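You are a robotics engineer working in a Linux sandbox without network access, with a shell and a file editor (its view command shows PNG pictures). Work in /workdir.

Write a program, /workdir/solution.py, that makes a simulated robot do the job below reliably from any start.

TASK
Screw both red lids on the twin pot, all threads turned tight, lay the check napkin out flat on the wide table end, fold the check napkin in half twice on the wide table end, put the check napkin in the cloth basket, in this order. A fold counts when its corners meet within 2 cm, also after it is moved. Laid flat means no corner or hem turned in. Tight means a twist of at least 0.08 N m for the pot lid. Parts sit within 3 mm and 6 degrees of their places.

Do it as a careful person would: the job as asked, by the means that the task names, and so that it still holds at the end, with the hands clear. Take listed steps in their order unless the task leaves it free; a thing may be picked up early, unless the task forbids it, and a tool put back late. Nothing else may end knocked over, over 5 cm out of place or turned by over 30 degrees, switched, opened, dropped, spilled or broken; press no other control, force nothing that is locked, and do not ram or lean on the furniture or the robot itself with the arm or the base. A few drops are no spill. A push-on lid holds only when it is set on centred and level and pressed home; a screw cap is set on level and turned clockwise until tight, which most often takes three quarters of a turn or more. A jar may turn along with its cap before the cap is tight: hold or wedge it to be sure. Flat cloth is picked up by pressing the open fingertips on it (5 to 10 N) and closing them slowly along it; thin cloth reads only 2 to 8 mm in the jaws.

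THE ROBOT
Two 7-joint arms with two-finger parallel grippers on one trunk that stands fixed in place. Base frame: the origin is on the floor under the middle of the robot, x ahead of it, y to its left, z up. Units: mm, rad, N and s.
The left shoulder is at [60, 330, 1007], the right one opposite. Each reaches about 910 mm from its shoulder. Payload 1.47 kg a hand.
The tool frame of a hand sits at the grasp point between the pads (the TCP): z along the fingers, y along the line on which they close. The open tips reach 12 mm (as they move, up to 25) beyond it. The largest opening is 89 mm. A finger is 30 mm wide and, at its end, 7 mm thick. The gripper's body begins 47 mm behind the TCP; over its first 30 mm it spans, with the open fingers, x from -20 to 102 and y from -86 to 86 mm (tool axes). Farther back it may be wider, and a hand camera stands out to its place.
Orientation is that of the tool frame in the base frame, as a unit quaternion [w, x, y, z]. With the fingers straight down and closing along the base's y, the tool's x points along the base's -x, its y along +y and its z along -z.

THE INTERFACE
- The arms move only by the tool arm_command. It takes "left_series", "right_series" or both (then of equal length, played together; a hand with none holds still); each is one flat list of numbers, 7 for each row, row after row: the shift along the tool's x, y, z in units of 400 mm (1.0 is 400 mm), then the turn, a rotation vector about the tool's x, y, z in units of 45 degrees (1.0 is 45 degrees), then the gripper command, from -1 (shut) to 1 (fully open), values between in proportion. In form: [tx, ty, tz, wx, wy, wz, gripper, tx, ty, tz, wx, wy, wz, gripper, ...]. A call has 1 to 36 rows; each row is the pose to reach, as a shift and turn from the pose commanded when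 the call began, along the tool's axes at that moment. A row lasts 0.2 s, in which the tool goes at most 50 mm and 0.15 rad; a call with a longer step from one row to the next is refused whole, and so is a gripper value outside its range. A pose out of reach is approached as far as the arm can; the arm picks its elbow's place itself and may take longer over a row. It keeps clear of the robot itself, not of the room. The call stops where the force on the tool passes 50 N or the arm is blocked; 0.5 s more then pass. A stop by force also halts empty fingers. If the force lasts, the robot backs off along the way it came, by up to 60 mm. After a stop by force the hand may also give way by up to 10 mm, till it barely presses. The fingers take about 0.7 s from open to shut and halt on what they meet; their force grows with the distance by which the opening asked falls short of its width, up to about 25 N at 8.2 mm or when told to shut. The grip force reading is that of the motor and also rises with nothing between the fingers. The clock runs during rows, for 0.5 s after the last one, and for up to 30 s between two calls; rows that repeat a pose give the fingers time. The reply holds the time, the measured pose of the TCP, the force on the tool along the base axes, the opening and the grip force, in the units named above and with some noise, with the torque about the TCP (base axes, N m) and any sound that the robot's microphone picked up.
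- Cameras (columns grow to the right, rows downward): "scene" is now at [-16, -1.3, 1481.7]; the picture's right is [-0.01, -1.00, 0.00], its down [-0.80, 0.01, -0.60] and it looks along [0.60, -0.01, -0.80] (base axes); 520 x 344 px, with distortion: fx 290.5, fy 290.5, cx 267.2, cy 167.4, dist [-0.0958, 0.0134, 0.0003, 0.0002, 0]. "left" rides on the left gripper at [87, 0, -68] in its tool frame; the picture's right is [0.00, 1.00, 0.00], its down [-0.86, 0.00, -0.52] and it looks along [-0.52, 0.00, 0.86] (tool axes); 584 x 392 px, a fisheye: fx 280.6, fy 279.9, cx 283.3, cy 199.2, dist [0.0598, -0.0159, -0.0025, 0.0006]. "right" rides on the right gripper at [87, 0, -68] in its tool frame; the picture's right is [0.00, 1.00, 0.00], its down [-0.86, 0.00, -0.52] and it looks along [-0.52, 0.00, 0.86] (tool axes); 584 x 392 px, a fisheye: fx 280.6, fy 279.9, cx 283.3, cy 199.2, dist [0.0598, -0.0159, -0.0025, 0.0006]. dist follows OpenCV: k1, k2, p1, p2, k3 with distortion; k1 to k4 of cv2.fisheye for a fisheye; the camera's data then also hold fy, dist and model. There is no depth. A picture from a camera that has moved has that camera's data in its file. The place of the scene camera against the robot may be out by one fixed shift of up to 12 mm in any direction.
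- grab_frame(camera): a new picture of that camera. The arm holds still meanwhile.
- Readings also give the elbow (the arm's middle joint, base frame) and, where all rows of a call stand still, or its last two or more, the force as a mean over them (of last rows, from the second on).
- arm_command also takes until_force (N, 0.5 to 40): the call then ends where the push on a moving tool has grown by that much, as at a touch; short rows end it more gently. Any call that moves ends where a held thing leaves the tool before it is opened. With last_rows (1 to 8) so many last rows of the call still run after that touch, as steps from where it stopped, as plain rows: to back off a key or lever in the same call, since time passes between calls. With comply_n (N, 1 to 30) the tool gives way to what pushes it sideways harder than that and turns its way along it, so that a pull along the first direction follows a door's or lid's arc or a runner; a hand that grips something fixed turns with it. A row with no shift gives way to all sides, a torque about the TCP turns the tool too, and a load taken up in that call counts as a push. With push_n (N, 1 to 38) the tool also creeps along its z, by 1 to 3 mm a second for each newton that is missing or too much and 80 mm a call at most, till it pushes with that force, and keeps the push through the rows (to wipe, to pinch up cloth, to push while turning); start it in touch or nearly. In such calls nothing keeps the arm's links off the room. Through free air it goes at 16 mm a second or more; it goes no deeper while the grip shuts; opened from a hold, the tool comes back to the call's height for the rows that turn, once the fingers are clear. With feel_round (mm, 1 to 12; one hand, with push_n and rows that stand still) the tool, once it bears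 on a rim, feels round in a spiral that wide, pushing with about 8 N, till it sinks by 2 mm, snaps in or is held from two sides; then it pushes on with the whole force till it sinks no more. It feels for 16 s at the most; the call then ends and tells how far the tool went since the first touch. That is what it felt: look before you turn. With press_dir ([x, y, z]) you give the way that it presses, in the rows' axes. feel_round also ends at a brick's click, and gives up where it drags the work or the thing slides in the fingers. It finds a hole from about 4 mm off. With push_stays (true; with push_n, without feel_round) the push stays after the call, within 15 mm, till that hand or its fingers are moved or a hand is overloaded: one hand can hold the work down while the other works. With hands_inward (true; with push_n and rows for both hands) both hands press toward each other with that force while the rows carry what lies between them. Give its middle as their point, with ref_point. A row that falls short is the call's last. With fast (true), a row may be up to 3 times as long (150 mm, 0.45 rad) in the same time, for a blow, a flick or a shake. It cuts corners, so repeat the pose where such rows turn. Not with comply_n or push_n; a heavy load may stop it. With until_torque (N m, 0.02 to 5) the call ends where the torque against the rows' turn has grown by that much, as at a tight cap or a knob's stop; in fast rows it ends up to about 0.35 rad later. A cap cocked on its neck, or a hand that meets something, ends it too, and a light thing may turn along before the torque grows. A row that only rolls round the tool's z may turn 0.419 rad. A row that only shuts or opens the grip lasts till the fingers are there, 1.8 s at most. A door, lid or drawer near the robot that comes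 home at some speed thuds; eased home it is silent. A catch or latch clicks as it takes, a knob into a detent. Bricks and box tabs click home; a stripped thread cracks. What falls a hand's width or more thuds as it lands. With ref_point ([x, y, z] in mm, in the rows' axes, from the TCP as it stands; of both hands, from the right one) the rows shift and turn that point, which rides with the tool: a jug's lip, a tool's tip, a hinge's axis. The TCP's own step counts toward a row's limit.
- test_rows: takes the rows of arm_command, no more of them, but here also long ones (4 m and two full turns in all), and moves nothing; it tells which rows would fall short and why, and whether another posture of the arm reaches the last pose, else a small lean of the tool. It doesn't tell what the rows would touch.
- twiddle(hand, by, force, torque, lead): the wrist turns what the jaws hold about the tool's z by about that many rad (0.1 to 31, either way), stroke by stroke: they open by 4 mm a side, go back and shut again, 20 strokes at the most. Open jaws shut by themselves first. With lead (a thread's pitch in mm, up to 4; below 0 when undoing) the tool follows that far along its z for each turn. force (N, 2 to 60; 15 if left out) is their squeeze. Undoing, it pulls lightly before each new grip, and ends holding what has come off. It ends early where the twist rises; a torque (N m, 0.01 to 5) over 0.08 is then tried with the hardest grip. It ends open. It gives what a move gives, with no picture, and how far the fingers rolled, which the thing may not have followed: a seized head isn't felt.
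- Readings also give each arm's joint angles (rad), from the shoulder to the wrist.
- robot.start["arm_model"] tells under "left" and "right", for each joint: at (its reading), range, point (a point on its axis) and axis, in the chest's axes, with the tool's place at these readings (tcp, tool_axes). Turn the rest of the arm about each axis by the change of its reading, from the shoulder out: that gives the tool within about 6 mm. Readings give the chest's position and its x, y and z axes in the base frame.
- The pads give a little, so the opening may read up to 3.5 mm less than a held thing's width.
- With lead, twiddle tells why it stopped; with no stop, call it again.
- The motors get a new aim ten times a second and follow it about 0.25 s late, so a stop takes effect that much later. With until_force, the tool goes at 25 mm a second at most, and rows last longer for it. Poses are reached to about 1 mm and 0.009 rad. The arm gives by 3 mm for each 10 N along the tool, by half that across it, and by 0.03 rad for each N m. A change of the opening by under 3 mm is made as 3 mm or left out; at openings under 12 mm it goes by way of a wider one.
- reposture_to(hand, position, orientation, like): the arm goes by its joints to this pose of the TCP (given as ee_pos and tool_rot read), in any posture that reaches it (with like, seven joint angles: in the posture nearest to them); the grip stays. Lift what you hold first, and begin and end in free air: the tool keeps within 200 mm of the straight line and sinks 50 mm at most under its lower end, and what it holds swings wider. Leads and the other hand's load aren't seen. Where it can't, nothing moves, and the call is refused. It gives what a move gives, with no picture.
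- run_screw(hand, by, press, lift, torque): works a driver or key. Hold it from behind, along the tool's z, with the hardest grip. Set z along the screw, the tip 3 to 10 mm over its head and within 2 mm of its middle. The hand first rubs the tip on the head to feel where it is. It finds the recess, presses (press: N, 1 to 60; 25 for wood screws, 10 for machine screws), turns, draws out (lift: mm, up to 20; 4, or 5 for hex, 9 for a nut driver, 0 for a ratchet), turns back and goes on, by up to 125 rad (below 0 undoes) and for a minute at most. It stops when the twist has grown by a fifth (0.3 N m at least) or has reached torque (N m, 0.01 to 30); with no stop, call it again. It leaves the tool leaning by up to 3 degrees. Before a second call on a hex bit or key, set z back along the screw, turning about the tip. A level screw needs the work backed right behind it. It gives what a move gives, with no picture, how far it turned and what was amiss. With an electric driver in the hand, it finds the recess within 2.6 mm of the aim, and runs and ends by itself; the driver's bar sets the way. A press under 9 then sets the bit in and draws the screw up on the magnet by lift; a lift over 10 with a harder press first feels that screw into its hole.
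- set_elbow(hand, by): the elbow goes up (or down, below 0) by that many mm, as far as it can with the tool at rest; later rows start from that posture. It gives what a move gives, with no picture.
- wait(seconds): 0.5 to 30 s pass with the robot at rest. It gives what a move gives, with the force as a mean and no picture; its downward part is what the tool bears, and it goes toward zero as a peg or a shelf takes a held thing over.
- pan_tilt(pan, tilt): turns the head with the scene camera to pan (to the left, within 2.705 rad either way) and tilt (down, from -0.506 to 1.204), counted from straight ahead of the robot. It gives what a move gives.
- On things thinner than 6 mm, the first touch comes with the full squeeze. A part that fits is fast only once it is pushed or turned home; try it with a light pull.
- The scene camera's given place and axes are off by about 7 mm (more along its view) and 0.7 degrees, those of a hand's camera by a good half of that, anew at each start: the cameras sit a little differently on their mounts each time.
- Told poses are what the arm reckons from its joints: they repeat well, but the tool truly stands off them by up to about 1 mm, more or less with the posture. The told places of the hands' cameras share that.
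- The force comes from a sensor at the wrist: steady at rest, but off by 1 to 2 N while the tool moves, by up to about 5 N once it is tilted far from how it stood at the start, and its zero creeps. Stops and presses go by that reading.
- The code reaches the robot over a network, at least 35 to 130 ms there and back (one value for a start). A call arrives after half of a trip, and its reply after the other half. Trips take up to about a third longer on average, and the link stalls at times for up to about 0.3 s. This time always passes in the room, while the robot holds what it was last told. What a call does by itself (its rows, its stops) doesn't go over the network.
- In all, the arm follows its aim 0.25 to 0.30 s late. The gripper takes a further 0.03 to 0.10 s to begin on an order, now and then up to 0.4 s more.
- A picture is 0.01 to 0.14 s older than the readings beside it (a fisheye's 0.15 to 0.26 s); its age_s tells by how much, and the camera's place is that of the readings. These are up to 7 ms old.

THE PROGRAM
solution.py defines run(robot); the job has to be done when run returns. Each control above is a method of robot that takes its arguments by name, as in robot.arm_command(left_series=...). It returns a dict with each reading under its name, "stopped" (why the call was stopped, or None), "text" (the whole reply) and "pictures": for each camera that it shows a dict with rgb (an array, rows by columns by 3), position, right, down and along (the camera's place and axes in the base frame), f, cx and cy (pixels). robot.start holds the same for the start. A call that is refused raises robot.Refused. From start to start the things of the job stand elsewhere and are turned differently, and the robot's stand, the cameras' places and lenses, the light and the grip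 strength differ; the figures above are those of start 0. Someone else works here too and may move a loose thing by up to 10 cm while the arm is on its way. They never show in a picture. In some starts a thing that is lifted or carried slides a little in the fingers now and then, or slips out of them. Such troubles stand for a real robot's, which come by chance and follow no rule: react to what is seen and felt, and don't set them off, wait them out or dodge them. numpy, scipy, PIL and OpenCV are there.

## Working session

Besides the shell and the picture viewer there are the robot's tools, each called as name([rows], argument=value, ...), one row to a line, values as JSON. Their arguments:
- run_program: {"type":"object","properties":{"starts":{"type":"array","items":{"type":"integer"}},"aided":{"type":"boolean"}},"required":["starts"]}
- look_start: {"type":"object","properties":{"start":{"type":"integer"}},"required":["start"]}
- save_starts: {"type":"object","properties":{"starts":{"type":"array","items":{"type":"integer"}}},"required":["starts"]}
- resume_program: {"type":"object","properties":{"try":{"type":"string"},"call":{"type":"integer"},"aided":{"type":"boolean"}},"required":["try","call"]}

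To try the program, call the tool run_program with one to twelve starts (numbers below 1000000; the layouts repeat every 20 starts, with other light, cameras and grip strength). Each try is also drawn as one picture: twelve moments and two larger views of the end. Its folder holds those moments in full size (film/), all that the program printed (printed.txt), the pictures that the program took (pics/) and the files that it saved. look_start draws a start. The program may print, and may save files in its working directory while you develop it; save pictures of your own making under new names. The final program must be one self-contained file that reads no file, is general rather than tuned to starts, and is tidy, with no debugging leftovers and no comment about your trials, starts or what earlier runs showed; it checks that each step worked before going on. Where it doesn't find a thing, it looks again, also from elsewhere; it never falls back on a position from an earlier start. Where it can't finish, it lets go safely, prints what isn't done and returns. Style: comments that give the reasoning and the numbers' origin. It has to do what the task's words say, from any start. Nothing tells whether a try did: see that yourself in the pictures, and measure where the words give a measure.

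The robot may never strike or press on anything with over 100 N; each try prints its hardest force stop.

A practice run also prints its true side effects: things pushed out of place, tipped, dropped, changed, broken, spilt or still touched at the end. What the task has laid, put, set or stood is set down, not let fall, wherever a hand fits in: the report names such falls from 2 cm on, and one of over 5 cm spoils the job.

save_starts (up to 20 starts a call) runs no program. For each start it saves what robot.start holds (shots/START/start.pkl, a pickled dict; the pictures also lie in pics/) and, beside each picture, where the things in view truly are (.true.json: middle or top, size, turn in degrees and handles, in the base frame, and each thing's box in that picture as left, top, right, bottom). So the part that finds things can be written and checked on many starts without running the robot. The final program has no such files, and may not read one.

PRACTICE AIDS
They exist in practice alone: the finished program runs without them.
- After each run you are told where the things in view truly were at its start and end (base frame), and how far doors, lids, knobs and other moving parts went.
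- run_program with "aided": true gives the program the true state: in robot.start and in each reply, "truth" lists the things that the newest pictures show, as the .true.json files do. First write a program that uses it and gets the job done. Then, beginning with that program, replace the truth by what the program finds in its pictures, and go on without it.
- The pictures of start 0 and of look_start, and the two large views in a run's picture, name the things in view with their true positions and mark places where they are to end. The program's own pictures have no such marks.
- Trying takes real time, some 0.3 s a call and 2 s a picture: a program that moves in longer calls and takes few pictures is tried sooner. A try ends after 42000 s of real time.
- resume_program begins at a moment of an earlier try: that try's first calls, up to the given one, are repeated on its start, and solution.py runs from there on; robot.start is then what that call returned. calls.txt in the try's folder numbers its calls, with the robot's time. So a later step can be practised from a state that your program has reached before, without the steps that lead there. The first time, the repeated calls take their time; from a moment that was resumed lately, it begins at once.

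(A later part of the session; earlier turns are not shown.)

resume_program(try="120_start260", call=66, aided=true)

```text
start 260: the program ran to its end; ended at 144 s after 23 calls; force stops 0; side effects: none; picture: runs/121_start260/film.png
truly, at the start (base frame, mm): twin pot middle [602.0, -281.0, 759.0], turned -98.0 degrees; pot lid middle [504.0, -222.0, 731.0], turned -98.0 degrees; pot lid middle [491.0, -311.0, 731.0], turned -98.0 degrees; check napkin middle [581.0, 20.0, 739.0], its own corners [[518.0, 74.0, 724.0], [560.0, -60.0, 731.0], [533.0, -91.0, 738.0], [625.0, 94.0, 721.0]], 30% lying open; wide table end top [565.0, 0.0, 720.0], turned 90.0 degrees; cloth basket top [538.0, 342.0, 724.0], turned -94.0 degrees; pot tray middle [547.0, -274.0, 726.0], turned -98.0 degrees; cloth basket middle [538.0, 342.0, 737.0], turned -94.0 degrees
truly, at the end (base frame, mm): twin pot middle [608.0, -280.0, 759.0], turned -98.0 degrees; pot lid middle [614.0, -240.0, 790.0], turned -75.0 degrees; pot lid middle [602.0, -321.0, 790.0], turned -98.0 degrees; check napkin middle [581.0, 20.0, 739.0], its own corners [[518.0, 74.0, 724.0], [560.0, -60.0, 731.0], [533.0, -91.0, 738.0], [625.0, 94.0, 721.0]], 30% lying open; wide table end top [565.0, 0.0, 720.0], turned 90.0 degrees; cloth basket top [538.0, 342.0, 724.0], turned -94.0 degrees; pot tray middle [549.0, -273.0, 726.0], turned -98.0 degrees; cloth basket middle [538.0, 342.0, 737.0], turned -94.0 degrees; dish cloth middle [481.0, -601.0, 723.0], its own corners [[544.0, -657.0, 721.0], [545.0, -650.0, 723.0], [542.0, -650.0, 724.0], [539.0, -655.0, 725.0]], 27% lying open; food container middle [660.0, -590.0, 746.0], turned 94.0 degrees; pastry brush middle [695.0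, 540.0, 726.0], turned -94.0 degrees
[('twin pot', [610.0, -280.0, 759.0], -97.0), ('pot lid', [615.0, -239.0, 790.0], -74.0), ('pot lid', [605.0, -321.0, 790.0], -97.0)]
[ 611. -235.] twist per 2 deg [0.43]
[ 601. -316.] twist per 2 deg [0.6]
[('twin pot', [608.0, -280.0, 759.0], -98.0), ('pot lid', [614.0, -240.0, 790.0], -75.0), ('pot lid', [602.0, -321.0, 790.0], -98.0)]
```

```bash
cd /workdir; cp dev/final_120.py solution.py; cmp solution.py runs/120_start271/solution.py && echo "solution.py restored: identical to the file of the last batch"; rm -rf __pycache__
```

```text
solution.py restored: identical to the file of the last batch
```

```bash
cd /workdir; cmp solution.py runs/120_start271/solution.py && echo "identical to the file of the last batch"; grep -c 'DEV HOOK' solution.py
```

```text
identical to the file of the last batch
0
```

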